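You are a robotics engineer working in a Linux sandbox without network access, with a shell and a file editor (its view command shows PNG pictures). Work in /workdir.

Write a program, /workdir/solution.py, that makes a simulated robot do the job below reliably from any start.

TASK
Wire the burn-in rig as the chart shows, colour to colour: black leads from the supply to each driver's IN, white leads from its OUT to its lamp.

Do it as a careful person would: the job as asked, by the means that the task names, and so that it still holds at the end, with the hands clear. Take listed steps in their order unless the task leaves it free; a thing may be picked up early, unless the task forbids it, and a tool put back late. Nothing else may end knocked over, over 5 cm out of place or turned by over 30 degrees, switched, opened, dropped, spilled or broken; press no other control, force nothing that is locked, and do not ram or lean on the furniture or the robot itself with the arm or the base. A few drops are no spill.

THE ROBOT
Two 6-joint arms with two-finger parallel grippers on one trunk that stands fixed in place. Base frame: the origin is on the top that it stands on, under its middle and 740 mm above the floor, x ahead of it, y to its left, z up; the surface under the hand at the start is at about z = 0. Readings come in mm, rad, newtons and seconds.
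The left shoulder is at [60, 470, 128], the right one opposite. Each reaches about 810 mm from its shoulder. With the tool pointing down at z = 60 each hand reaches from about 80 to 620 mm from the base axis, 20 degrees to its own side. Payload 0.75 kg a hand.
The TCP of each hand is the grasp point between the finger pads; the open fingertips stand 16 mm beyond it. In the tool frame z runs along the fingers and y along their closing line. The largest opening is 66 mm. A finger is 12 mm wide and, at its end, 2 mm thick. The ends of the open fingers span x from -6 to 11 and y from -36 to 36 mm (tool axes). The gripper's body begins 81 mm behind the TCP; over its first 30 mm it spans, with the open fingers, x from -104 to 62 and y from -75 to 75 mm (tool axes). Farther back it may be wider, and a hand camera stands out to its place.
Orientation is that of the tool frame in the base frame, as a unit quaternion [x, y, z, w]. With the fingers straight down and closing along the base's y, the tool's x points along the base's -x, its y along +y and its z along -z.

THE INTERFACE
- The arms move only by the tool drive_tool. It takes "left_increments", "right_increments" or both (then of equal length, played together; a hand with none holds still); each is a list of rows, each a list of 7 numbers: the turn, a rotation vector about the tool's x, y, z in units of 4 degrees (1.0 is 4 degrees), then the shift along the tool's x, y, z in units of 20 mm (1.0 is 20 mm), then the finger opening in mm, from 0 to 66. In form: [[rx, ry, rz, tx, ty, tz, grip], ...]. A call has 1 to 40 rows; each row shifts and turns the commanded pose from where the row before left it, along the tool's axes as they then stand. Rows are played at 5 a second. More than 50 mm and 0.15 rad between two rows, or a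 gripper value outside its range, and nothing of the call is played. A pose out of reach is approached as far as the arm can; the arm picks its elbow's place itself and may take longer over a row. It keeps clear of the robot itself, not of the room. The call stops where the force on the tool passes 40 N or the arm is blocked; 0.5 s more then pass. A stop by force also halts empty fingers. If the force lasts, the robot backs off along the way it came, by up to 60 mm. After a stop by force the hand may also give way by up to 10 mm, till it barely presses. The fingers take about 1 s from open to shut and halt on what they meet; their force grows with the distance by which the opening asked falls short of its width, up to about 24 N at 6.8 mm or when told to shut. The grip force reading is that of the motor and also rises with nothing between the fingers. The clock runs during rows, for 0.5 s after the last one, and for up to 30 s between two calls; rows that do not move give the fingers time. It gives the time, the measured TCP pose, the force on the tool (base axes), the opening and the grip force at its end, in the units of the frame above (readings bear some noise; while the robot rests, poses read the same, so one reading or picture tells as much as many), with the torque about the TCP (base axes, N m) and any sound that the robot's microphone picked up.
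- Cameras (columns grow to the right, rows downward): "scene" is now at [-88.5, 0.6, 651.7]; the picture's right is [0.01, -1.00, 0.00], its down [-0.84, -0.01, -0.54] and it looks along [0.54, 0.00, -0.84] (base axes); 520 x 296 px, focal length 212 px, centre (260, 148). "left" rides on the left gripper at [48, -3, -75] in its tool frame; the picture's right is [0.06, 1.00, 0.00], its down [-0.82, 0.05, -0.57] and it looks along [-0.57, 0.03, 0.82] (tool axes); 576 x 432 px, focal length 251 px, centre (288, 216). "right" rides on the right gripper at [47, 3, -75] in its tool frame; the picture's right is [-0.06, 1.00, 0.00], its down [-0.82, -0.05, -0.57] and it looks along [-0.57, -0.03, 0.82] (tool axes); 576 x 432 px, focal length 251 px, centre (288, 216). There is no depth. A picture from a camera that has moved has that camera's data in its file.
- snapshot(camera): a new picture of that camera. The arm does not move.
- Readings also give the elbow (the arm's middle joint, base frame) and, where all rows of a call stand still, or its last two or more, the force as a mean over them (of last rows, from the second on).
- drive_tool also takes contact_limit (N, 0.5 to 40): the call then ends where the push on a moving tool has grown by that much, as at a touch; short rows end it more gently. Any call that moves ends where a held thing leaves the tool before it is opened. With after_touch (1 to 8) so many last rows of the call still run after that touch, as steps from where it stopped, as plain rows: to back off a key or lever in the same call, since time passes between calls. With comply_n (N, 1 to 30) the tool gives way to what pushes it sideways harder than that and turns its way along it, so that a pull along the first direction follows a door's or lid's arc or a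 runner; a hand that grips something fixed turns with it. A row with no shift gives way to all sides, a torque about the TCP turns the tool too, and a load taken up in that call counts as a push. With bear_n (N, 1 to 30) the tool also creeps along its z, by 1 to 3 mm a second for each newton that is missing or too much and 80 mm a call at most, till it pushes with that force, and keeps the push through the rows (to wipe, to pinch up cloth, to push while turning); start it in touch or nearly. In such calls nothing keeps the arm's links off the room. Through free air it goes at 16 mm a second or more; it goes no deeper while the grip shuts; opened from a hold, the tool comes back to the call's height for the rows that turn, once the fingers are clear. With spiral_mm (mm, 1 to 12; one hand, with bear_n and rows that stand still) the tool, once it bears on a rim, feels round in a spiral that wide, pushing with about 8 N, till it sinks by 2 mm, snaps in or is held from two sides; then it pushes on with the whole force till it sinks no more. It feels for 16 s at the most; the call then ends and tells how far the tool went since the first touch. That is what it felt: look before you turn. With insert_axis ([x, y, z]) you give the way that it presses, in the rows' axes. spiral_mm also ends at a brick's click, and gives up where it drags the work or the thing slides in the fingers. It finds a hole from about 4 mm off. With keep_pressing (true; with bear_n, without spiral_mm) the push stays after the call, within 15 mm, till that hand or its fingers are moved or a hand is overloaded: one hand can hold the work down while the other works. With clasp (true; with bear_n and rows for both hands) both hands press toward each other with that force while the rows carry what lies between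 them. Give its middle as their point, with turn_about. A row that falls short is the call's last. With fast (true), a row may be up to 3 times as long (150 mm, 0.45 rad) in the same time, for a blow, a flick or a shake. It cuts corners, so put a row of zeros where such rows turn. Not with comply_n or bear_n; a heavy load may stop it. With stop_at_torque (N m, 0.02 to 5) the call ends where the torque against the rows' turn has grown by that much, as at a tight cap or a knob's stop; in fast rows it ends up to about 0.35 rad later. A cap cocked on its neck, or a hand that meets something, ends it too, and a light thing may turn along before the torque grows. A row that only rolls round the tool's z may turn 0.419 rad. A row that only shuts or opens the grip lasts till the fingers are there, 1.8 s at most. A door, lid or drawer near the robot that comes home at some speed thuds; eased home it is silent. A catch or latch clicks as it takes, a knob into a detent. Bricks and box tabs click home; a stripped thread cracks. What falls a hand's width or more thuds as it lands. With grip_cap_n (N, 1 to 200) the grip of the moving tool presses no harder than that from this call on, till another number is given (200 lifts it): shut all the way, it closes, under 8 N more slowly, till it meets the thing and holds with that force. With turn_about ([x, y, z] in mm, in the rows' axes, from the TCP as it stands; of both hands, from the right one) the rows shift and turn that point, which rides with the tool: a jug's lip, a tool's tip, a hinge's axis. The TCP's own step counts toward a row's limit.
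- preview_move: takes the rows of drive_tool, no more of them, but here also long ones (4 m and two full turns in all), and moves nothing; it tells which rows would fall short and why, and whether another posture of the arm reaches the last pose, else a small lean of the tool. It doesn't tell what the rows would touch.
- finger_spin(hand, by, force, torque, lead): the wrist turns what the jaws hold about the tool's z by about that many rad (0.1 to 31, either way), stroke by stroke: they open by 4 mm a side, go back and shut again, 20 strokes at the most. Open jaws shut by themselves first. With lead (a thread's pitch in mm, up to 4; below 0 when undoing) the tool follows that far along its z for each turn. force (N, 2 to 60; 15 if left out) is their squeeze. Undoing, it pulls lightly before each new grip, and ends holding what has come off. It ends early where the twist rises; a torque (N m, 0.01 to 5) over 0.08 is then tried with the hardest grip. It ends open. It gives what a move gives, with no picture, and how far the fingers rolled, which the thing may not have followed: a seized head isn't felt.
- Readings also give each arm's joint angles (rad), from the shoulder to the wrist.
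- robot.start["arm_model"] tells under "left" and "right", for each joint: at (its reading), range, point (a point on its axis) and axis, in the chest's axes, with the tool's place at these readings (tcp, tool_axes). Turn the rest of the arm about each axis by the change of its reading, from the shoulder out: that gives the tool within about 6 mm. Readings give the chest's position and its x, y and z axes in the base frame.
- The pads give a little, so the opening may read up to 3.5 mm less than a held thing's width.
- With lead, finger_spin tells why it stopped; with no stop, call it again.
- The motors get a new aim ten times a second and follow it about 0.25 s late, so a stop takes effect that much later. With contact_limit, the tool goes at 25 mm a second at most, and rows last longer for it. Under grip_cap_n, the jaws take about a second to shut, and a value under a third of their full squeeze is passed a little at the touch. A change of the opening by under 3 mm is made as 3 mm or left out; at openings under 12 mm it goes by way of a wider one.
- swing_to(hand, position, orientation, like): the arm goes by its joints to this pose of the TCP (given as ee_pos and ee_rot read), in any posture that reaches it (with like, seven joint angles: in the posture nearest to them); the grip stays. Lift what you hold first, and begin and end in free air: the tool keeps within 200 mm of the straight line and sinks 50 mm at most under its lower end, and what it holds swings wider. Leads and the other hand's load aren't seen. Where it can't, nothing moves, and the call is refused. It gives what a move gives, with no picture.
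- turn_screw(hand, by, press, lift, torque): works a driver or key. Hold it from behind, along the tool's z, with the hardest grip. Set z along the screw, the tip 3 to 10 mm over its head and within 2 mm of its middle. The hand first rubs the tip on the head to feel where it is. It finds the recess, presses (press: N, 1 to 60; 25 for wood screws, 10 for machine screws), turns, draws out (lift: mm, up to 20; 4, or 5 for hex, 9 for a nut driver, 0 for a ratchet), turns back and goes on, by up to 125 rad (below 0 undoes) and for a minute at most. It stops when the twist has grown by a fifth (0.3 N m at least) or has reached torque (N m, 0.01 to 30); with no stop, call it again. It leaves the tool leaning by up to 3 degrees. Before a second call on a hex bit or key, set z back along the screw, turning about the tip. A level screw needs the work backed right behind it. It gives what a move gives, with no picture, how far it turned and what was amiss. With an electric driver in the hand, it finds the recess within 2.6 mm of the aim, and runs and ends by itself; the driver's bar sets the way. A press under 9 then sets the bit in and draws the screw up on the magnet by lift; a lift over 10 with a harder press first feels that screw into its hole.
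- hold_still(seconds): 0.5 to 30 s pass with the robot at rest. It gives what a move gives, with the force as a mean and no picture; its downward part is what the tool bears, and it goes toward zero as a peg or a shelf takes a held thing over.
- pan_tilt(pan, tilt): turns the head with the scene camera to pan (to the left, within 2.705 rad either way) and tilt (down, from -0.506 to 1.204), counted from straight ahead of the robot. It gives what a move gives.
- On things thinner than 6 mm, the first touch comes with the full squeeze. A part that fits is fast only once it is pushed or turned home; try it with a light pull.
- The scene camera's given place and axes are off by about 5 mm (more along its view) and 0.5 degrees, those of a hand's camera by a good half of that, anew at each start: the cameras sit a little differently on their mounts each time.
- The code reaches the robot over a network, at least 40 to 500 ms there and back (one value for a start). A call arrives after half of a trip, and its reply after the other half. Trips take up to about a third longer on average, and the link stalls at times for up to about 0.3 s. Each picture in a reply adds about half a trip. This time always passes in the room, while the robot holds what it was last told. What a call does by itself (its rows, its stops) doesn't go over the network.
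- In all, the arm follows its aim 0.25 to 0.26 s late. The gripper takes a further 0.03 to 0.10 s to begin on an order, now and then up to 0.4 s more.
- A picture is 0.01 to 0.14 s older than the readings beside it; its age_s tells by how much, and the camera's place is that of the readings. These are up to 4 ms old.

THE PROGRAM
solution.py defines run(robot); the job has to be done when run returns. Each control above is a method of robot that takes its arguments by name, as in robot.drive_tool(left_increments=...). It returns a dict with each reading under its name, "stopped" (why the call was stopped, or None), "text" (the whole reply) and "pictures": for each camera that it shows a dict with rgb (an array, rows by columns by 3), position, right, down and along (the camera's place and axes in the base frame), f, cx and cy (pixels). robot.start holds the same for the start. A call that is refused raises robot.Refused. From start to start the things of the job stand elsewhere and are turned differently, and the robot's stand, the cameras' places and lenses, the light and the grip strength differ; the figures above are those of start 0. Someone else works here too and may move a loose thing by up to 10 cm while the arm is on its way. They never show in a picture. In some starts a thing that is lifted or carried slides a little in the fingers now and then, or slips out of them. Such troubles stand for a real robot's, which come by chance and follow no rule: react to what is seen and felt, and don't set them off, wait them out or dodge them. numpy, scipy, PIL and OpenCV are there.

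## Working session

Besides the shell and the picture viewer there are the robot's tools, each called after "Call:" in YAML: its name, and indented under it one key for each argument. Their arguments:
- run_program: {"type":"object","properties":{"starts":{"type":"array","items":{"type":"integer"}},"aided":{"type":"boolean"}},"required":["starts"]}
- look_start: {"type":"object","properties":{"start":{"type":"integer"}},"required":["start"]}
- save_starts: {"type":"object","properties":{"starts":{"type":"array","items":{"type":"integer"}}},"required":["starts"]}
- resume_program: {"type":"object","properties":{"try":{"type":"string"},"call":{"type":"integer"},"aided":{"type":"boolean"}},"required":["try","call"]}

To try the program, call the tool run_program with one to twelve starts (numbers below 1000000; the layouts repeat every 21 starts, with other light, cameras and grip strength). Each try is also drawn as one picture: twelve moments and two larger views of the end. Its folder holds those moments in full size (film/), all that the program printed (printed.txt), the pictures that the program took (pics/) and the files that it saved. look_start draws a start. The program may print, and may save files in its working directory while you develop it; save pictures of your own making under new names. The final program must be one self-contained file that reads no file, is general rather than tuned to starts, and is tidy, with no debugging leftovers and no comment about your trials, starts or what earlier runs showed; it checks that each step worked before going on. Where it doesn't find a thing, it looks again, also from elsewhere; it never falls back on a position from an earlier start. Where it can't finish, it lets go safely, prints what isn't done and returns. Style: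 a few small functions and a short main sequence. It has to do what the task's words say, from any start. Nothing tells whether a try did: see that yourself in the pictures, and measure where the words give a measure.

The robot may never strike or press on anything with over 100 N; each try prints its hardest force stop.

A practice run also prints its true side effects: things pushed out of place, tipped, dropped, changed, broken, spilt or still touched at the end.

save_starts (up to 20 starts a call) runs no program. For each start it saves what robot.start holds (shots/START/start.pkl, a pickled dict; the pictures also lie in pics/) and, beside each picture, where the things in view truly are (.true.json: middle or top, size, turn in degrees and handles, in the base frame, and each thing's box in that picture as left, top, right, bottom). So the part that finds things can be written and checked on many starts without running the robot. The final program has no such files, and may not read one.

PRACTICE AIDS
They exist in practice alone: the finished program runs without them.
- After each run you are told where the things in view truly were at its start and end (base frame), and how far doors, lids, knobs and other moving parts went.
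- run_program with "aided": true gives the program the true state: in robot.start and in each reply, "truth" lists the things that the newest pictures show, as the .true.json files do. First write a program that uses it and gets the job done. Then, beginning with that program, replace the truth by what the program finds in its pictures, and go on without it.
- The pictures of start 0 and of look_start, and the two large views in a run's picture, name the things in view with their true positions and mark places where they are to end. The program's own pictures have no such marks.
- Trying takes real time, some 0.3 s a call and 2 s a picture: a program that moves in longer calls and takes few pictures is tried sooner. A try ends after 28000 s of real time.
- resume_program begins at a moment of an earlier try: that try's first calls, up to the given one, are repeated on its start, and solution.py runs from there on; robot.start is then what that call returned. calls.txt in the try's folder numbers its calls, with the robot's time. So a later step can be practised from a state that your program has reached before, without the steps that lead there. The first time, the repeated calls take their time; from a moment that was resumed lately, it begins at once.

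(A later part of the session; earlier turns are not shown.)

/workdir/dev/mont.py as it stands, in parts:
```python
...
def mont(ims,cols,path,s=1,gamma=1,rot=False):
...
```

```bash
cd /workdir; cat dev/core.py
```

```text
import cv2
import numpy as np
from scipy.optimize import least_squares
from scipy.spatial.transform import Rotation

SOCKET_Y = np.array([403, 319, 249, 207, 159, 117, 63, 21, -21, -63, -117, -159, -207, -249, -319, -403.])
SOCKET_Z = 36.0
HUES = {"red": 0, "yellow": 48, "green": 140, "blue": 220}
MOVING = [0, 1, 3, 4, 5, 6]


def spin(vector):
    return cv2.Rodrigues(np.asarray(vector, float))[0]


def turn_of(matrix):
    return Rotation.from_matrix(matrix).as_rotvec()


def frame(position, rotation=np.eye(3)):
    out = np.eye(4)
    out[:3, :3], out[:3, 3] = rotation, position
    return out


def nudge(six):
    return frame(six[:3], spin(six[3:]))


def carry(pose, points):
    return np.asarray(points, float) @ pose[:3, :3].T + pose[:3, 3]


def heading(yaw, pitch=0.0, roll=0.0):
    """Axes with x along a compass direction, pitched up and rolled by so many degrees."""
    return Rotation.from_euler("ZYX", [yaw, -pitch, roll], degrees=True).as_matrix()


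def hand_down(position, yaw=0.0, pitch=0.0, roll=0.0):
    return frame(position, heading(yaw, pitch, roll) @ np.diag([-1.0, 1.0, -1.0]))


def unit(v):
    return v / np.linalg.norm(v, axis=-1, keepdims=True)


class View:
    def __init__(self, picture, pose=None):
        self.rgb, self.f = picture["rgb"], picture["f"]
        self.centre = np.array([picture["cx"], picture["cy"]]) - 0.5
        self.given = frame(picture["position"], np.column_stack([picture["right"], picture["down"], picture["along"]]))
        self.pose = self.given if pose is None else pose

    def pixels(self, points):
        local = (np.asarray(points, float) - self.pose[:3, 3]) @ self.pose[:3, :3]
        return local[..., :2] / np.maximum(local[..., 2:], 1e-3) * self.f + self.centre

    def rays(self, pixels):
        flat = (np.asarray(pixels, float) - self.centre) / self.f
        return unit(np.concatenate([flat, np.ones_like(flat[..., :1])], -1)) @ self.pose[:3, :3].T


def sample(image, pixels, outside=0):
    pixels = np.asarray(pixels, np.float32)
    grid = pixels.reshape(-1, pixels.shape[-2], 2)
    out = cv2.remap(image, grid, None, cv2.INTER_LINEAR, borderValue=(outside,) * 4)
    return out.reshape(pixels.shape[:-1] + image.shape[2:])


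class Arm:
    FRICTION = np.radians([0.21, 1.05, 0.4, 0.26, 0.3, 0.3])
    SAG = np.radians([0, -1.1, -0.15, 0, -0.1, 0])
    STIFFNESS = np.array([130, 80, 300, 50, 120, 8]) * 1000.0

    def __init__(self, robot, side):
        self.robot, self.side = robot, side
        model = robot.start["arm_model"][side]
        self.axes = unit(np.array(model["axis"], float)[MOVING])
        chest = np.array(robot.start["chest position"])
        self.points = np.array(model["point"])[MOVING] + chest
        self.zero = np.array(model["at"])[MOVING]
        self.limits = np.array(model["range"])[MOVING]
        self.tool = frame(model["tcp"] + chest, Rotation.from_matrix(np.array(model["tool_axes"]).T).as_matrix())
        self.offsets, self.mount_error = np.zeros(6), np.zeros(6)
        self.take(robot.start)
        self.mount = np.linalg.inv(self.read) @ View(robot.start["pictures"][side]).given
        self.aim, self.grip, self.bias = self.read, 66.0, self.SAG.copy()

    def take(self, reply):
        self.reply = reply
        self.read = frame(reply[self.side + "_ee_pos"], Rotation.from_quat(reply[self.side + "_ee_rot"]).as_matrix())
        self.joints = self.inverse(self.read, np.array(reply[self.side + "_joint angles"])[MOVING])
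        self.gap = reply[self.side + "_finger_gap"]
        self.force = np.array(reply[self.side + "_wrist_force"])
        return reply

    def forward(self, joints, with_jacobian=False):
        pose, screws = np.eye(4), []
        for axis, point, angle in zip(self.axes, self.points, joints - self.zero):
            screws.append((pose[:3, :3] @ axis, carry(pose, point)))
            turn = spin(axis * angle)
            pose = pose @ frame(point - turn @ point, turn)
        pose = pose @ self.tool
        if not with_jacobian:
            return pose
        axes, points = np.array(screws).transpose(1, 0, 2)
        return pose, np.hstack([np.cross(axes, pose[:3, 3] - points), axes]).T

    def inverse(self, pose, seed):
        joints = np.array(seed, float)
        for _ in range(40):
            now, jacobian = self.forward(joints, True)
            error = np.r_[pose[:3, 3] - now[:3, 3], turn_of(pose[:3, :3] @ now[:3, :3].T)]
            step = np.linalg.lstsq(jacobian, error, rcond=None)[0]
            joints += step * min(1.0, 0.4 / (np.abs(step).max() + 1e-12))
            if np.abs(step).max() < 1e-4:
                return joints
        return None

    @property
    def pose(self):
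        return self.forward(self.joints + self.offsets)

    def locate(self, view):
        view.tool = self.forward(view.joints + self.offsets)
        view.pose = view.tool @ self.mount @ nudge(self.mount_error)
        return view

    def look(self):
        view = View(self.robot.snapshot(camera=self.side)["pictures"][self.side])
        view.joints, view.gap = self.inverse(view.given @ np.linalg.inv(self.mount), self.joints), self.gap
        return self.locate(view)

    def anchor(self):
        """Makes the commanded pose a known one."""
        self.aim, self.bias = self.read, self.SAG.copy()
        self.take(self.robot.swing_to(hand=self.side, position=self.aim[:3, 3].tolist(),
                                      orientation=Rotation.from_matrix(self.aim[:3, :3]).as_quat().tolist()))

    def drive(self, aims, rest=0, **options):
        rows = []
        for aim in aims:
            step = np.linalg.inv(self.aim) @ aim
            turn = turn_of(step[:3, :3])
            count = int(max(np.linalg.norm(step[:3, 3]) / 45, np.linalg.norm(turn) / 0.14)) + 1
            for k in range(count):
                shift = spin(-turn * k / count) @ step[:3, 3] / count
                rows.append([*np.degrees(turn) / count / 4, *shift / 20, self.grip])
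            self.aim = aim
        rows = np.array(rows + [[0, 0, 0, 0, 0, 0, self.grip]] * rest, float).tolist()
        for first in range(0, len(rows), 40):
            reply = self.take(self.robot.drive_tool(**{self.side + "_increments": rows[first:first + 40]}, **options))
            if reply["stopped"]:
                self.aim, self.bias = self.read, np.zeros(6)
                return False
        return True

    def follow(self, poses, push=(0, 0, 0), rest=1):
        """Through true poses, leading each joint by the lag that its friction and the wanted push cause."""
        joints, side, aims = self.joints + self.offsets, np.zeros(6), []
        for pose, force in zip(poses, np.broadcast_to(push, (len(poses), 3))):
            following = self.inverse(pose, joints)
            if following is None:
                raise ValueError("out of reach")
            side = np.clip(side + (following - joints) / np.radians(0.1), -1, 1)
            give = force @ self.forward(following, True)[1][:3] / self.STIFFNESS
            aims.append(self.forward(following - self.offsets + self.bias + side * self.FRICTION + give))
            joints = following
        return self.drive(aims, rest)

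    def move(self, goal, step=35.0, rest=1, push=(0, 0, 0)):
        return self.follow(line(self.pose, goal, step), push, rest)

    def settle(self, goal, tolerance=1.0, tries=8):
        for _ in range(tries):
            if np.linalg.norm(self.pose[:3, 3] - goal[:3, 3]) < tolerance:
                break
            self.move(goal, step=10)
            self.bias += 0.5 * np.clip(self.inverse(goal, self.joints) - self.offsets - self.joints, -0.02, 0.02)
        return np.linalg.norm(self.pose[:3, 3] - goal[:3, 3])

    def fingers(self, opening, rest=3):
        self.grip = opening
        return self.drive([], rest)


def line(start, goal, step):
    turn = turn_of(goal[:3, :3] @ start[:3, :3].T)
    shift = goal[:3, 3] - start[:3, 3]
    count = int(max(np.linalg.norm(shift) / step, np.linalg.norm(turn) / 0.12)) + 1
    return [frame(start[:3, 3] + shift * k / count, spin(turn * k / count) @ start[:3, :3]) for k in range(1, count + 1)]


def colour_masks(rgb):
    hsv = cv2.cvtColor(cv2.GaussianBlur(rgb, (0, 0), 0.7).astype(np.float32) / 255, cv2.COLOR_RGB2HSV)
    vivid = (hsv[..., 1] > 0.42) & (hsv[..., 2] > 0.14)
    return {name: (vivid & (np.abs((hsv[..., 0] - hue + 180) % 360 - 180) < 20)).astype(np.uint8)
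            for name, hue in HUES.items()}


def find_holes(rgb):
    """Colour of the panel and pixel of each dark, convex spot inside a coloured area."""
    found, value = [], rgb.max(2).astype(float)
    for colour, mask in colour_masks(rgb).items():
        outlines, tree = cv2.findContours(mask, cv2.RETR_CCOMP, cv2.CHAIN_APPROX_NONE)
        for outline, links in zip(outlines, tree[0] if outlines else []):
            area = cv2.contourArea(outline)
            if links[3] < 0 or not 12 < area < 1200 or area < 0.9 * cv2.contourArea(cv2.convexHull(outline)):
                continue
            spot = cv2.drawContours(np.zeros_like(mask), [outline], -1, 1, -1)
            around = np.median(value[cv2.dilate(spot, np.ones((5, 5))) > spot])
            if value[spot > 0].min() < 0.6 * around:
                m = cv2.moments(np.clip(0.8 * around - value, 0, None) * spot)
                found.append((colour, np.array([m["m10"], m["m01"]]) / m["m00"]))
    return found


class Rig:
    def __init__(self, place, colours):
        self.place, self.colours = np.array(place, float), colours

    @property
    def pose(self):
        return frame([*self.place[:2], 0], spin([0, 0, self.place[2]]))

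    @property
    def sockets(self):
        return carry(self.pose, [[0, y, SOCKET_Z] for y in SOCKET_Y])


def find_rig(view):
    masks = np.dstack(list(colour_masks(view.rgb).values())).astype(np.float32)
    panel = np.array([[0, y + dy, z] for y in SOCKET_Y for dy in (-11, 11) for z in (20, 46)])
    bare = np.array([[-9, y, 0] for y in SOCKET_Y] + [[0, s * y, 30] for y in (361, 435, 288) for s in (-1, 1)])
    best = (0, None, None)
    for yaw in np.radians(np.arange(-12, 13, 1.5)):
        places = np.stack(np.meshgrid(np.arange(330, 540, 4.0), np.arange(-200, 200, 4.0), 0), -1).reshape(-1, 1, 3)
        seen = sample(masks, view.pixels(places + np.vstack([panel, bare]) @ spin([0, 0, yaw]).T))
        shares = seen[:, :len(panel)].reshape(len(places), 16, 4, 4).mean(2)
        score = shares.max(2).sum(1) - 0.7 * seen[:, len(panel):].sum((1, 2))
        k = score.argmax()
        if score[k] > best[0]:
            best = (score[k], [*places[k, 0, :2], yaw], [list(HUES)[c] for c in shares[k].argmax(1)])
    return Rig(*best[1:]) if best[0] > 10 else None


def match_holes(view, rig, slack, within):
    """Pairs of socket number and pixel, under the turn of the camera that explains the most holes."""
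    if not view.holes:
        return []
    seen = view.rays([pixel for _, pixel in view.holes])
    wanted = unit(rig.sockets - view.pose[:3, 3])
    alike = np.array([[colour == c for c in rig.colours] for colour, _ in view.holes])
    turns = [np.zeros(3)] + [np.cross(seen[i], wanted[j]) for i, j in np.argwhere(alike & (seen @ wanted.T > np.cos(slack)))]
    best = (0, [])
    for turn in turns:
        apart = np.where(alike, np.linalg.norm((seen @ spin(turn).T)[:, None] - wanted, axis=2), 9)
        pairs = [(j, view.holes[apart[:, j].argmin()][1]) for j in range(16) if apart[:, j].min() < within]
        score = len(pairs) - 3 * np.linalg.norm(turn)
        if score > best[0]:
            best = (score, pairs)
    return best[1]


def fit_calibration(rig, arms, views, slack, within):
    seen = [(arm, view, match_holes(view, rig, slack, within)) for arm in arms for view in views[arm]]
    seen = [(arm, view, *map(np.array, zip(*pairs))) for arm, view, pairs in seen if len(pairs) > 1]
    spread = np.r_[[0.03] * 6, [3] * 3, [0.006] * 3]

    def misfit(values):
        rig.place = values[:3]
        for arm, own in zip(arms, values[3:].reshape(-1, 12)):
            arm.offsets, arm.mount_error = own[:6], own[6:]
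        sockets = rig.sockets
        off = [(arm.locate(view).pixels(sockets[numbers]) - pixels).ravel() for arm, view, numbers, pixels in seen]
        return np.concatenate(off + [0.5 * (values[3:].reshape(-1, 12) / spread).ravel()])

    guess = np.concatenate([rig.place] + [np.r_[arm.offsets, arm.mount_error] for arm in arms])
    scale = np.r_[10, 10, 0.02, np.tile(spread, len(arms))]
    fit = least_squares(misfit, guess, loss="cauchy" if slack == 0 else "soft_l1", x_scale=scale, max_nfev=25)
    off = np.abs(misfit(fit.x)[:-12 * len(arms)])
    for arm in arms:
        for view in views[arm]:
            arm.locate(view)
    return np.median(off), len(off) // 2


def park(arm):
    arm.move(hand_down([250, 420 if arm.side == "left" else -420, 300]))


def survey(robot, arms):
    for arm in arms:
        arm.anchor()
        park(arm)
    robot.pan_tilt(pan=0, tilt=1.0)
    scene = View(robot.snapshot(camera="scene")["pictures"]["scene"])
    rig = find_rig(scene)
    views = {}
    for arm in arms:
        sign = 1 if arm.side == "left" else -1
        views[arm] = []
        for back, along, height, yaw, pitch in ((150, 360, 130, 0, 10), (100, 300, 90, 35, 0), (100, 300, 90, -40, 0),
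                                               (70, 230, 100, 0, -15), (220, 200, 70, 10, 30), (90, 130, 80, 40, 0),
                                               (90, 130, 80, -40, 0), (60, 60, 80, 0, 0), (200, 60, 130, 0, 10)):
            spot = carry(rig.pose, [-back, sign * along, height])
            arm.move(hand_down(spot, np.degrees(rig.place[2]) + yaw, pitch), rest=3)
            view = arm.look()
            view.holes = find_holes(view.rgb)
            views[arm].append(view)
        park(arm)
    for slack, within in ((0.2, 0.04), (0.04, 0.015), (0, 0.012)):
        quality = fit_calibration(rig, arms, views, slack, within)
    print("calibration", quality, rig.place)
    return rig, scene, views
```

```bash
cd /workdir; cat parts/d_bench.py; cat parts/e_fit.py
```

```text
# The leads

class Bench:
    """The bench before the rig from above, a pixel to the mm: how much lighter than the bare top each spot is."""
    CORNER, SIZE = np.array([-680, -470]), (1360, 469)

    def __init__(self, views, robot_parts):
        self.open = np.ones(self.SIZE[::-1], np.float32)
        for place, radius in robot_parts:
            cv2.circle(self.open, self.pixels(place).astype(int).tolist(), radius, 0, -1)
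        total = np.zeros((*self.open.shape, 4), np.float32)
        for view in views:
            self.add(view, total)
        self.seen = np.float32(total[..., 3] > 1e-6)
        ratios = cv2.GaussianBlur(total[..., :3] / np.maximum(total[..., 3:], 1e-6), (0, 0), 0.7)
        lighter, warmer = ratios.mean(2), cv2.GaussianBlur(ratios @ np.float32([1, -0.5, -0.5]), (0, 0), 1)
        self.shows = {BLACK: np.clip((warmer - lighter - 0.22) / 0.22, 0, 1),
                      WHITE: np.clip((lighter + warmer / 2 - 0.18) / 0.2, 0, 1)}
        taken = (np.maximum(*self.shows.values()) > 0.4) & (warmer > 0.03)
        self.taken = cv2.morphologyEx(np.float32(taken), cv2.MORPH_OPEN, np.ones((3, 3)))

    def add(self, view, total):
        corners = grid((-20, 20), (-20, 20), [4]) + [*(view.pose[:2, 3] + 48 * view.pose[:2, 2]), 0]
        mapping = cv2.getPerspectiveTransform(np.float32(view.pixels(corners)), np.float32(self.pixels(corners)))
        trust = cv2.erode(cv2.warpPerspective(view.weights(), mapping, self.SIZE), np.ones((3, 3))) * self.open
        left, top, width, height = cv2.boundingRect(np.uint8(trust > 0))
        if width * height == 0:
            return
        window = np.s_[top:top + height, left:left + width]
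        rgb, trust = np.float32(cv2.warpPerspective(view.rgb, mapping, self.SIZE)[window]), trust[window][..., None]
        small, known = rgb[::2, ::5], np.float32(trust[::2, ::5] > 0).repeat(3, 2)
        guessed = cv2.blur(small * known, (15, 25)) / np.maximum(cv2.blur(known, (15, 25)), 1e-6)
        bare = cv2.resize(cv2.medianBlur(np.where(known, small, guessed).astype(np.uint8), 21), (width, height))
        total[window] += np.dstack([np.log((rgb + 4) / (np.float32(bare) + 4)) * trust, trust])

    def pixels(self, points):
        return np.asarray(points, float)[..., 1::-1] - self.CORNER

    def at(self, image, points):
        return sample(image, self.pixels(points))

    def plug_likeness(self, kind, places):
        parts = ((1.0, grid(range(-11, 12, 3), (-5.5, -2, 2, 5.5))),
                 (0.4, grid(range(-40, -14, 4), [0])),
                 (-0.5, grid(range(-12, 13, 4), (-11, 11))),
                 (-0.4, grid((-27, -24, -21), (-6.5, 6.5))),
                 (-0.3, grid((27, 30), (-5, -2, 2, 5))),
                 (0.2 * kind.shade, grid((17, 20), (-3.5, 3.5))))
        return sum(worth * self.at(self.shows[kind], lay(places, points)).mean(-1) for worth, points in parts) \
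            - 0.4 - 0.2 * (kind is WHITE)

    def plugs(self, kind):
        """Places (x, y, heading of the tip) of whatever looks like a plug, with a score of 1 at the best."""
        thick = cv2.GaussianBlur(self.shows[kind], (0, 0), 5)
        peaks = np.argwhere((thick > 0.6) & (thick >= cv2.dilate(thick, np.ones((13, 13)))))
        found = []
        for peak in peaks + self.CORNER[::-1]:
            places = [*peak, 0] + grid(range(-8, 9, 2), range(-8, 9, 2), range(0, 360, 10))
            scores = self.plug_likeness(kind, places)
            ahead = np.abs(wrap(places[:, 2] - places[scores.argmax(), 2])) < 90
            for half in (ahead, ~ahead):
                near = places[half][scores[half].argmax()] + grid(*[np.arange(-2, 2.1, 0.5)] * 2, range(-8, 9, 2))
                fine = self.plug_likeness(kind, near)
                found.append((fine.max(), near[fine >= fine.max() - 0.02].mean(0)))
        kept = []
        for score, place in sorted(found, key=lambda item: -item[0]):
            if score > 0.3 and not any(norm((place - other)[:2]) < 11 and abs(wrap(place[2] - other[2])) < 60
                                       for _, other in kept):
                kept.append((score, place))
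        return kept

    def trace(self, kind, plug):
        """The likeliest courses of the cable from a plug's back, in steps of 10 mm, and each one's cost so far."""
        shows = cv2.GaussianBlur(self.shows[kind], (0, 0), 1.2)
        paths = np.array([[[*lay(plug, [[-RELIEF, 0]])[0], plug[2] + 180, 0]]])
        for _ in range(kind.cable // 10):
            bends = np.tile([-20, -13, -8, -4, 0, 4, 8, 13, 20], len(paths))
            paths = paths.repeat(9, 0)
            last = paths[:, -1]
            step = 10 * towards(last[:, 2] + bends)
            miss = 1 - (self.at(shows, last[:, :2] + step) + self.at(shows, last[:, :2] + step / 2)) / 2
            after = last + np.column_stack([step, bends, miss + (bends / 20) ** 2])
            order = after[:, 3].argsort()
            cells = np.round(after[order, :3] / [2.5, 2.5, 6]) @ [1, 1e3, 1e6]
            order = order[np.sort(np.unique(cells, return_index=True)[1])[:400]]
            paths = np.concatenate([paths[order], after[order, None]], 1)
        return paths

    def leads(self, kind, waiting=()):
        """Ends of the leads of a kind; waiting lists the sockets whose lead has one end still loose."""
        plugs, joins = self.plugs(kind), []
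        for score, plug in plugs:
            paths = self.trace(kind, plug)
            for other_score, other in plugs:
                off = paths[:, -1, :2] - lay(other, [[-RELIEF, 0]])
                costs = paths[:, -1, 3] + (off @ towards(other[2]) / 9) ** 2 + (off @ towards(other[2] + 90) / 4) ** 2 \
                    + (wrap(paths[:, -1, 2] - other[2]) / 15) ** 2 + 4 * (2 - score - other_score)
                joins.append((costs.min(), End(kind, plug, paths[costs.argmin(), :, :3], other[:2], None)))
            for socket in waiting:
                back = SOCKETS[socket, :2] - [35, 0]
                chord = back - paths[:, -11, :2]
                costs = paths[:, -11, 3] + ((norm(chord) - 88) / 14) ** 2 + 5 * (2 - score) \
                    + (wrap(bearing(chord) - 0.6 * wrap(paths[:, -11, 2])) / 18) ** 2
                joins.append((costs.min(), End(kind, plug, paths[costs.argmin(), :-10, :3], back, socket)))
        return pick_joins(joins)


End = namedtuple("End", "kind plug course far socket")


def pick_joins(joins):
    """The cheapest joins that share no plug and no socket, each seen from all of its loose ends."""
    ends = []
    for cost, end in sorted(joins, key=lambda join: join[0]):
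        rivals = [e for e in ends if norm(e.plug[:2] - end.plug[:2]) < 11 or norm(e.far - end.far) < 11
                  or (norm(e.far - end.plug[:2]) < 11) != (norm(e.plug[:2] - end.far) < 11)]
        if cost < 22 and not rivals:
            ends.append(end)
            DEBUG.append(cost)
    return ends


DEBUG=[]


def plug_edges(kind):
    """Stretches of a plug's outline as seen from above and behind: their points and the way out of each."""
    length, width, height = BODY
    along = np.linspace(-1, 1, 6)
    edges = [(grid(along * 5 + x, [s * width], [height]), [0, s, 0]) for s in (-1, 1) for x in (-6, 6)]
    edges += [(grid([length], s * (5.2 + along) if kind is BLACK else s * (6 + 0.3 * along), [height]), [1, 0, 0]) for s in (-1, 1)]
    edges += [(grid([-length], s * (5.4 + 0.8 * along), [-height]), [-1, 0, 0]) for s in (-1, 1)]
    if kind is WHITE:
        edges += [(grid([kind.tip[0]], 3.5 * along, [kind.tip[2]]), [1, 0, 0])] * 2
    return np.array([points for points, _ in edges]), np.array([out for _, out in edges], float)


def fit_plug(view, kind, pose, reach):
    """Shifts and turns a plug's pose within reach (x, y, yaw) till its outline lies on the picture's edges."""
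    points, outs = plug_edges(kind)
    image = np.log(cv2.GaussianBlur(np.float32(view.rgb), (0, 0), 0.6) + 12)
    best = np.zeros(3)
    for zoom, blur in ((1, 0.9), (0.2, 0.5)):
        tries = best + grid(*[np.linspace(-r, r, n) * zoom for r, n in zip(reach, (21, 15, 7))])
        sides = []
        for shifted in (points - blur * outs[:, None], points + blur * outs[:, None]):
            flat = shifted.reshape(-1, 3)
            placed = np.dstack([lay(tries, flat[:, :2]), np.broadcast_to(flat[:, 2], (len(tries), len(flat)))])
            sides.append(sample(image, view.pixels(carry(pose, placed))).reshape(len(tries), *points.shape))
        steps = (sides[0] - sides[1]).mean(2) * kind.shade
        scores = np.minimum(steps.mean(2).clip(0) + 1.5 * steps.std(2), 0.6).mean(1)
        best = tries[scores.argmax()]
    return pose @ frame([*best[:2], 0], axes_of(best[2])), scores.max()
```

```bash
cd /workdir; cat dev/exp.py; cat dev/t.py; cat dev/t2.py; cat dev/show.sh; cat dev/mont.py; cat solution.py
```

```text
import sys,pickle,time
from core import *
np.set_printoptions(precision=1,suppress=True,linewidth=200)
OUT=open('detail.txt','w')
def say(*a): print(*a,file=OUT,flush=True)
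def extra(reply): return [l for l in reply['text'].split('\n') if l.split(':')[0].split(' ')[0].split('_')[0] not in('left','right','chest','head','time','stops')]
class X:
    def __init__(s,robot):
        s.robot=robot; s.arms=[Arm(robot,'left'),Arm(robot,'right')]; s.log=[]; s.views=[]
        s.rig,s.scene,s.cal=survey(robot,s.arms); s.a=s.arms[0]
    def show(s,tag,g=None):
        a=s.a; s.log.append((tag,a.side,a.aim.copy(),{k:v for k,v in a.reply.items() if k!='truth'}))
        say(tag,'err',(a.pose-g)[:3,3] if g is not None else '','rot',np.degrees(turn_of(a.pose[:3,:3]@g[:3,:3].T)) if g is not None else '','F',a.force,a.gap,extra(a.reply) or '')
    def plug(s,tag='',quiet=False):
        a=s.a; r=s.robot.snapshot(camera=a.side); v=View(r['pictures'][a.side]); v.joints,v.gap=a.inverse(v.given@np.linalg.inv(a.mount),a.joints),a.gap; a.locate(v); v.truth=r['truth']; v.tag=tag; v.side=a.side; s.views.append(v)
        t=min([t for t in r['truth'] if 'plug' in t['name']],key=lambda t:np.linalg.norm(np.array(t['centre'])-a.pose[:3,3])); v.plug=t
        if not quiet: say('      plug',t['centre'],t['yaw'],t['tilt'],'in tool',carry(np.linalg.inv(a.pose),t['centre']))
        return t
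    def grasp(s,P,dx=0):
        a=s.a; yaw=P['yaw']+90; c=np.array(P['centre'],float)-heading(yaw)[:,0]*dx; a.grip=30
        g=hand_down([*c[:2],120],yaw); a.move(g); s.plug('above',True)
        g=hand_down([*c[:2],50],yaw); a.move(g,step=15); a.settle(g); s.plug('low',True)
        g=hand_down([*c[:2],18],yaw); a.move(g,step=4); a.settle(g); s.show('grasp',g); s.plug('grasp')
        a.fingers(0,6); s.show('shut',g); s.plug('shut')
        g=hand_down([*c[:2],80],yaw); a.move(g,step=20); s.plug('lift')
    def save(s):
        pickle.dump(dict(log=s.log,views=s.views,cal={a.side:s.cal[a] for a in s.arms},rig=s.rig,scene=s.scene,start=s.robot.start,par={a.side:(a.offsets,a.mount_error) for a in s.arms}),open('log.pkl','wb'))
def tip_in_hand(s,t,shift):
    tl=np.radians(t['tilt']-90); d=heading(t['yaw']+90,t['tilt']-90)[:,0]
    return carry(np.linalg.inv(s.a.pose),np.array(t['centre'])+d*t['size'][2]/2-shift)
import pickle,sys,time; sys.path.insert(0,'dev')
import core
from mont import *
exec(open('parts/a_base.py').read()+open('parts/d_bench.py').read())
def conv(L,tag):
    W=np.linalg.inv(L['rig'].pose); out=[]
    for v in L['views']:
        if v.tag.startswith(tag):
            n=View.__new__(View); n.__dict__.update(v.__dict__); n.pose=W@v.pose; n.tool=W@v.tool; out.append(n)
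    return out,W
def draw(b,ends,plugs=()):
    im=np.dstack([110+140*b.shows[WHITE]-110*b.shows[BLACK]]*3)*(0.6+0.4*b.seen[...,None]); im=im.astype('uint8').copy()
    for s,p in plugs: cv2.polylines(im,[b.pixels(lay(p,[[-13,-7],[13,-7],[22,0],[13,7],[-13,7]])).astype('int32')],True,(0,0,255))
    for e in ends:
        cv2.polylines(im,[b.pixels(e.course).astype('int32')],False,(255,0,0) if e.socket is None else (255,255,0))
        cv2.polylines(im,[b.pixels(lay(e.plug,[[-13,-7],[13,-7],[22,0],[13,7],[-13,7]])).astype('int32')],True,(0,255,0))
    return im[::-1,::-1]
if __name__=='__main__':
  ims=[]
  for r in sys.argv[1:]:
    L=pickle.load(open(f'runs/{r}/log.pkl','rb')); V,W=conv(L,'sweep')
    t=time.time(); b=Bench(V,[(carry(W,[60,470,0]),118),(carry(W,[60,-470,0]),118),(carry(W,[0,0,0]),66)]); t1=time.time()
    E=[];P=[]
    for k in (BLACK,WHITE):
        DEBUG.clear(); e=b.leads(k); p=b.plugs(k); E+=e; P+=p; print(r,k.name,len(e),np.round(DEBUG,1),np.round([s for s,_ in p],2))
    print('%.2f %.2f'%(t1-t,time.time()-t1))
    ims.append(draw(b,E,P))
  mont(ims,2 if len(ims)>2 else 1,'dev/m0.png',0.72 if len(ims)>2 else 1.3)
import sys; sys.path.insert(0,'dev')
from t import *
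exec(open('parts/e_fit.py').read())
def overlay(v,kind,P,S=5,R=(34,55)):
    c=v.pixels(P[:3,3]).astype(int); o=c-R
    im=cv2.resize(v.rgb[o[1]:c[1]+R[1],o[0]:c[0]+R[0]],None,fx=S,fy=S,interpolation=cv2.INTER_CUBIC)
    im=(255*(im/255.)**.7).astype('uint8')
    for p in (v.pixels(carry(P,plug_edges(kind)[0].reshape(-1,3)))-o+.5)*S-.5: cv2.circle(im,tuple(np.round(p).astype(int).tolist()),1,(255,0,0),-1)
    for p in (v.pixels(carry(P,[[22.5,0,0],[22.5,0,2.25],[-13,7,6],[-13,-7,6],[-22.5,0,0]]))-o+.5)*S-.5: cv2.circle(im,tuple(np.round(p).astype(int).tolist()),2,(0,0,255),-1)
    return im[::-1,::-1]
if __name__=='__main__':
  ims=[]; np.set_printoptions(precision=1,suppress=True)
  for r in ('014_start0','015_start3','015_start4','015_start9','015_start12','015_start16'):
    L=pickle.load(open(f'runs/{r}/log.pkl','rb')); V,W=conv(L,'hover')
    for v1,v in zip(V[::2],V[1::2]):
        t=v.plug; kind=BLACK if 'round' in t['name'] else WHITE; out=[]
        for u in (v1,v):
            b=Bench([u],[]); c=carry(W,t['centre'])
            P=[(s,p) for s,p in b.plugs(kind) if norm(p[:2]-c[:2])<15]; s,p=P[0]
            F,sc=fit_plug(u,kind,frame([*p[:2],6],axes_of(p[2])),(4,3,6))
            out+=[round(s,2),round(float(sc),2),np.r_[carry(np.linalg.inv(F),[*p[:2],6])[:2]],np.r_[(F[:3,3]-c)[:2],wrap(bearing(F[:2,0])-t['yaw']-90+np.degrees(L['rig'].place[2]))]]
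        print(r,v.side[0],kind.name,*out)
        if len(ims)<10 and r[-1] in '032': ims.append(overlay(v,kind,F))
  mont(ims,5,'dev/m0.png')
cut -c1-330 $1/detail.txt | sed 's/pose//; s/gap//' | tr -s ' ' | awk '/^ plug/{printf " |%s",$0; next}{printf "\n%s",$0}'; echo
import cv2,numpy as np
def mont(ims,cols,path,s=1,gamma=1,rot=False):
    ims=[cv2.rotate(i,cv2.ROTATE_180) if rot else i for i in ims]
    if s!=1: ims=[cv2.resize(i,None,fx=s,fy=s,interpolation=cv2.INTER_CUBIC if s>1 else cv2.INTER_AREA) for i in ims]
    h=max(i.shape[0] for i in ims); w=max(i.shape[1] for i in ims)
    n=-(-len(ims)//cols); o=np.zeros((n*h,cols*w,3),np.uint8)
    for k,i in enumerate(ims):
        if i.ndim==2: i=np.dstack([i]*3)
        o[k//cols*h:k//cols*h+i.shape[0],k%cols*w:k%cols*w+i.shape[1]]=i
    o=(255*(o/255.)**gamma).astype('uint8')
    cv2.imwrite(path,o[...,::-1])
import sys; sys.path.insert(0,'/workdir/dev')
from exp import *
def run(robot):
    s=X(robot)
    for a,sg in zip(s.arms,(1,-1)):
        s.a=a
        for y,p in ((540,-10),(435,-10),(330,-10),(225,-10),(120,-10),(30,-3)):
            a.move(hand_down([225,sg*y,180],-90*sg,p),rest=3); s.show('sweep'); s.plug('sweep',True)
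        a.move(hand_down([250,sg*100,150],-90*sg))
        P=[t for v in s.views for t in v.truth if 'plug' in t['name'] and 20<sg*t['centre'][1]<250 and 120<t['centre'][0]<400]
        P=list({tuple(t['centre']):t for t in P if abs((t['yaw']+90+90*sg+180)%360-180)<40}.values())
        for t in P[:3]:
            a.grip=40
            try:
                for z in (110,60):
                    a.move(hand_down([*t['centre'][:2],z],(t['yaw']+270)%360-180),rest=3); s.plug('hover%d'%z,True)
                a.move(hand_down([*t['centre'][:2],110],(t['yaw']+270)%360-180))
            except ValueError: say('no reach')
        a.grip=66; a.move(hand_down([250,sg*200,200],0)); park(a)
    L,R=s.arms
    if robot.start['left_ee_pos'][0]==359.1:
        L.grip=22; R.move(hand_down([250,-200,200],90)); R.move(hand_down([250,-100,130],90,40))
        for yaw in (0,-90):
            L.move(hand_down([250,70,80],yaw),rest=4); s.a=R; s.plug('side',True); s.views[-1].other=L.pose
        park(L); R.move(hand_down([250,-200,200],90)); park(R)
    s.save()
```

View /workdir/start0/pics/000_scene.png

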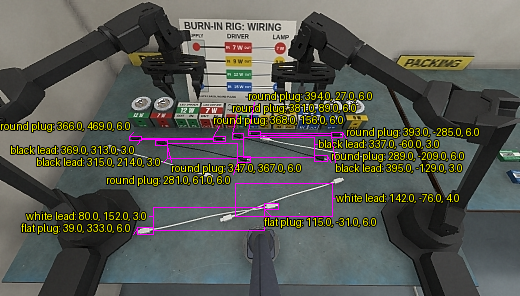

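```bash
cd /workdir; python3 dev/t.py 014_start0 015_start3 015_start4 015_start9 015_start12 015_start16; ls shots; ls runs/012_start1; cat runs/012_start1/printed.txt | head -40
```

```text
014_start0 black 8 [2.8 2.9 3.3 3.5 3.5 3.6 4.  4.2] [1.   0.99 0.99 0.98 0.96 0.95 0.94 0.92 0.62 0.6  0.6  0.6  0.58 0.57
 0.57 0.54 0.51 0.5  0.39 0.37]
014_start0 white 8 [3.2 3.4 4.1 4.1 5.  5.2 5.3 5.5] [1.   1.   1.   1.   1.   0.94 0.91 0.88 0.59 0.58 0.57 0.57 0.56 0.55
 0.54 0.53]
0.25 1.64
015_start3 black 8 [2.5 2.6 3.  3.1 3.3 3.6 3.6 3.7] [0.99 0.98 0.97 0.95 0.95 0.94 0.92 0.82 0.72 0.65 0.63 0.58 0.57 0.56
 0.55 0.55 0.53 0.52 0.46 0.44 0.4  0.36 0.35]
015_start3 white 8 [3.4 3.5 3.9 4.  4.  4.  5.1 5.1] [1.   1.   1.   1.   1.   1.   1.   1.   0.59 0.58 0.58 0.57 0.56 0.55
 0.55 0.54]
0.20 1.71
015_start4 black 8 [3.3 3.5 3.6 3.6 3.6 3.7 4.3 4.4] [1.   0.99 0.98 0.97 0.97 0.96 0.94 0.92 0.8  0.79 0.65 0.63 0.62 0.61
 0.6  0.59 0.58 0.57 0.56 0.41]
015_start4 white 8 [3.3 3.3 5.2 5.3 5.3 5.4 7.8 7.9] [1.   1.   1.   1.   0.99 0.98 0.98 0.8  0.59 0.58 0.56 0.55 0.55 0.54
 0.54 0.48 0.45 0.43 0.39]
0.19 1.66
015_start9 black 8 [3.  3.3 3.6 3.6 3.7 3.7 4.5 4.8] [1.   0.99 0.95 0.94 0.93 0.91 0.9  0.79 0.63 0.62 0.61 0.6  0.58 0.55
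 0.55 0.54 0.52 0.51 0.5  0.38 0.35]
015_start9 white 8 [4.1 4.2 4.2 4.7 5.6 5.7 5.7 5.9] [1.   1.   1.   1.   1.   1.   1.   0.96 0.59 0.58 0.58 0.58 0.57 0.56
 0.55 0.55]
0.19 1.66
015_start12 black 8 [2.1 2.2 2.7 2.7 8.5 8.6 9.7 9.8] [1.   0.99 0.99 0.94 0.84 0.83 0.7  0.67 0.64 0.6  0.6  0.59 0.58 0.58
 0.57 0.56 0.55 0.55 0.55 0.55 0.55 0.54 0.39 0.39]
015_start12 white 8 [ 5.3  5.3  6.   6.1  7.5  7.6 11.2 11.2] [1.   1.   1.   0.99 0.99 0.99 0.95 0.87 0.59 0.58 0.56 0.56 0.55 0.54
 0.54 0.54]
0.18 1.85
015_start16 black 8 [3.1 3.2 3.5 3.6 4.1 4.2 4.2 4.8] [1.   0.95 0.95 0.94 0.89 0.88 0.87 0.73 0.65 0.61 0.58 0.56 0.52 0.52
 0.5  0.49 0.48 0.31]
015_start16 white 8 [4.6 4.7 5.1 5.1 5.2 5.3 5.7 5.8] [1.   1.   1.   1.   1.   1.   0.99 0.96 0.59 0.58 0.57 0.57 0.57 0.56
 0.55 0.55]
0.20 1.47
0
1
10
11
12
13
14
15
16
17
18
19
2
3
4
5
6
7
8
9
calls.txt
detail.txt
film
film.png
log.pkl
pics
printed.txt
solution.py
calibration (np.float64(0.11786312840932567), 65) [422.2  50.2   0. ]
```

View /workdir/dev/m0.png

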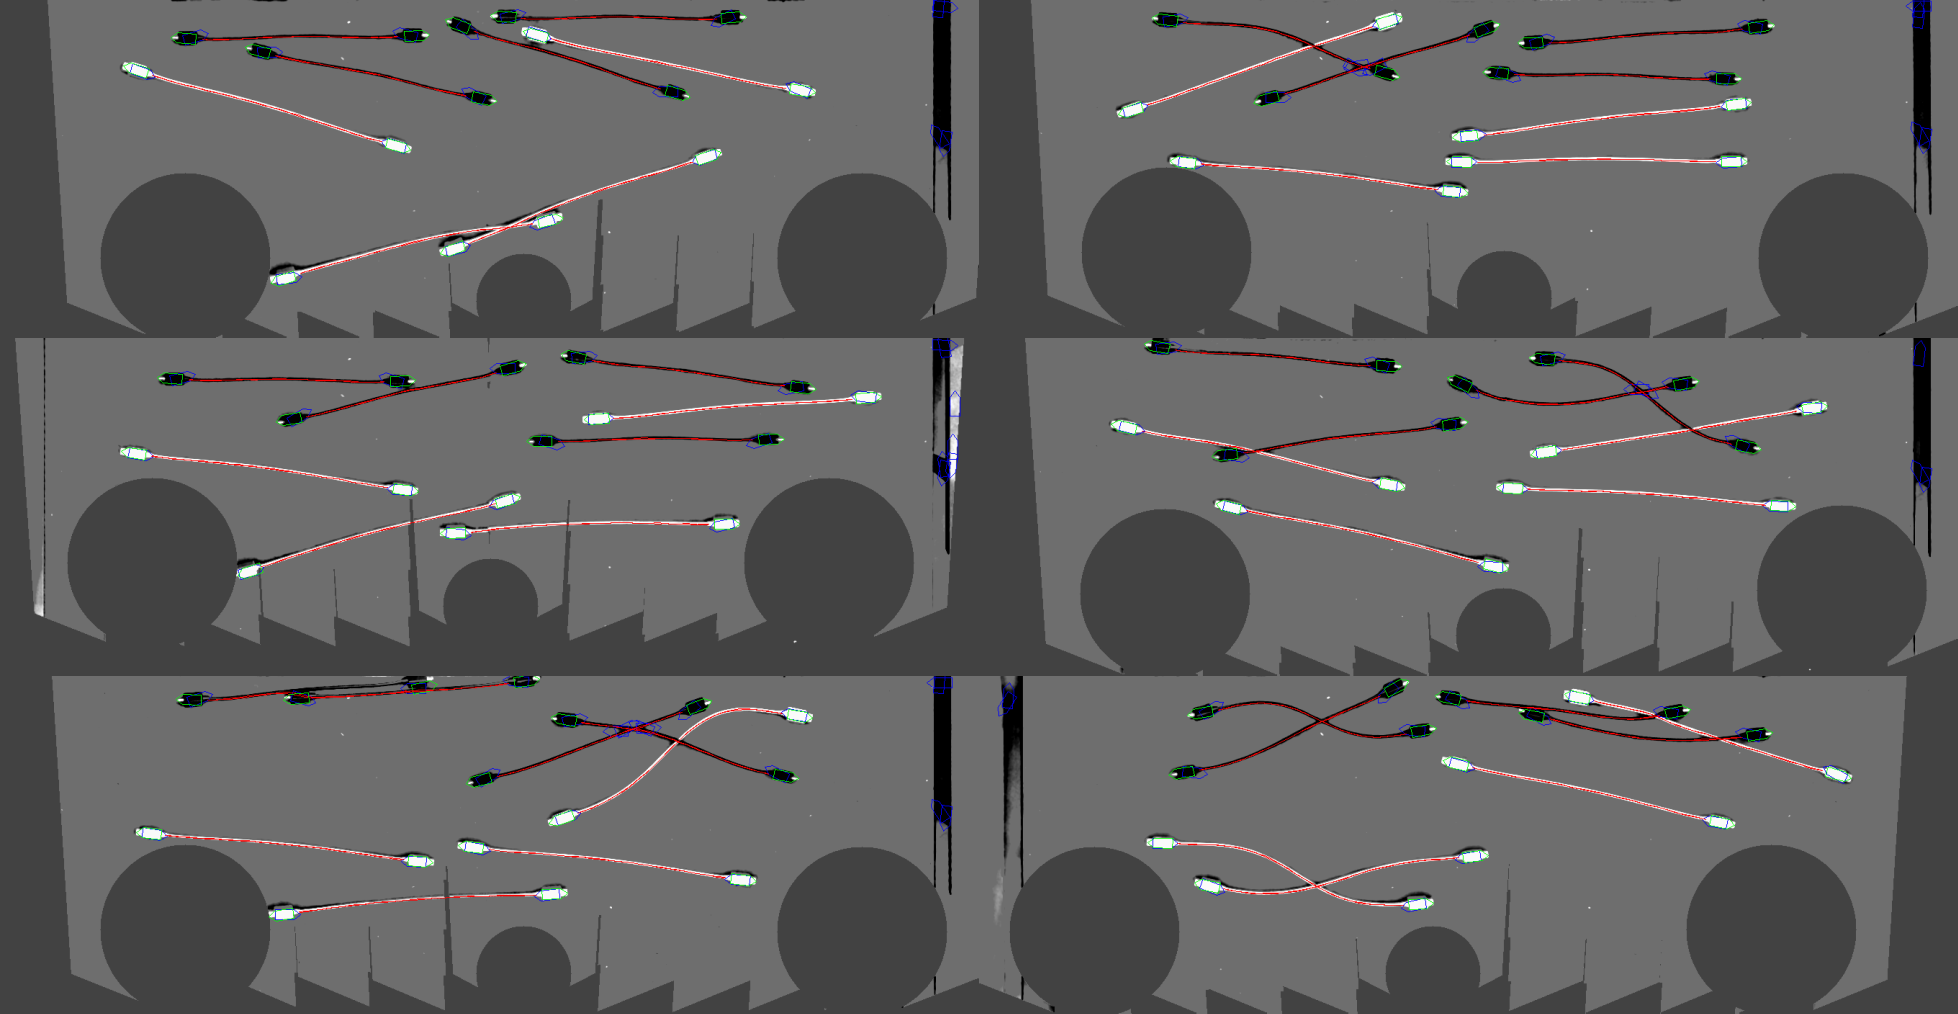

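```bash
cd /workdir; cat > dev/t3.py <<'EOF'
import sys; sys.path.insert(0,'dev')
from t import *
ims=[]
for r in ('009_start0','011_start0','012_start1','012_start3'):
    L=pickle.load(open(f'runs/{r}/log.pkl','rb'))
    print(r,[v.tag for v in L['views']])
    for v in L['views']:
        if v.tag in('lift','front','near','relax') :
            ims.append(v.rgb[130:330,208:368])
mont(ims[:18],6,'dev/m0.png',2,0.7,True)
EOF
python3 dev/t3.py
```

```text
009_start0 ['above', 'low', 'grasp', 'shut', 'lift', 'front', 'near', 'push', 'open', 'up', 'above', 'low', 'grasp', 'shut', 'lift', 'front', 'near', 'push', 'push', 'push', 'push', 'push', 'push', 'push', 'push', 'push', 'push', 'push', 'push', 'open', 'up', 'above', 'low', 'grasp', 'shut', 'lift', 'front', 'near', 'push', 'open', 'up', 'end']
011_start0 ['above', 'low', 'grasp', 'shut', 'lift', 'front', 'near', 'touch', 'circle', 'push', 'push', 'push', 'push', 'push', 'relax', 'open', 'up', 'above', 'low', 'grasp', 'shut', 'lift', 'front', 'near', 'touch', 'circle', 'push', 'push', 'push', 'push', 'push', 'push', 'relax', 'open', 'up', 'find', 'end']
012_start1 ['find', 'find', 'find', 'above', 'low', 'grasp', 'shut', 'lift', 'front', 'near', 'touch', 'circle', 'push', 'push', 'push', 'relax', 'open', 'up', 'end']
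012_start3 ['find', 'find', 'find', 'above', 'low', 'grasp', 'shut', 'lift', 'front', 'near', 'touch', 'circle', 'push', 'push', 'push', 'push', 'relax', 'open', 'up', 'end']
```

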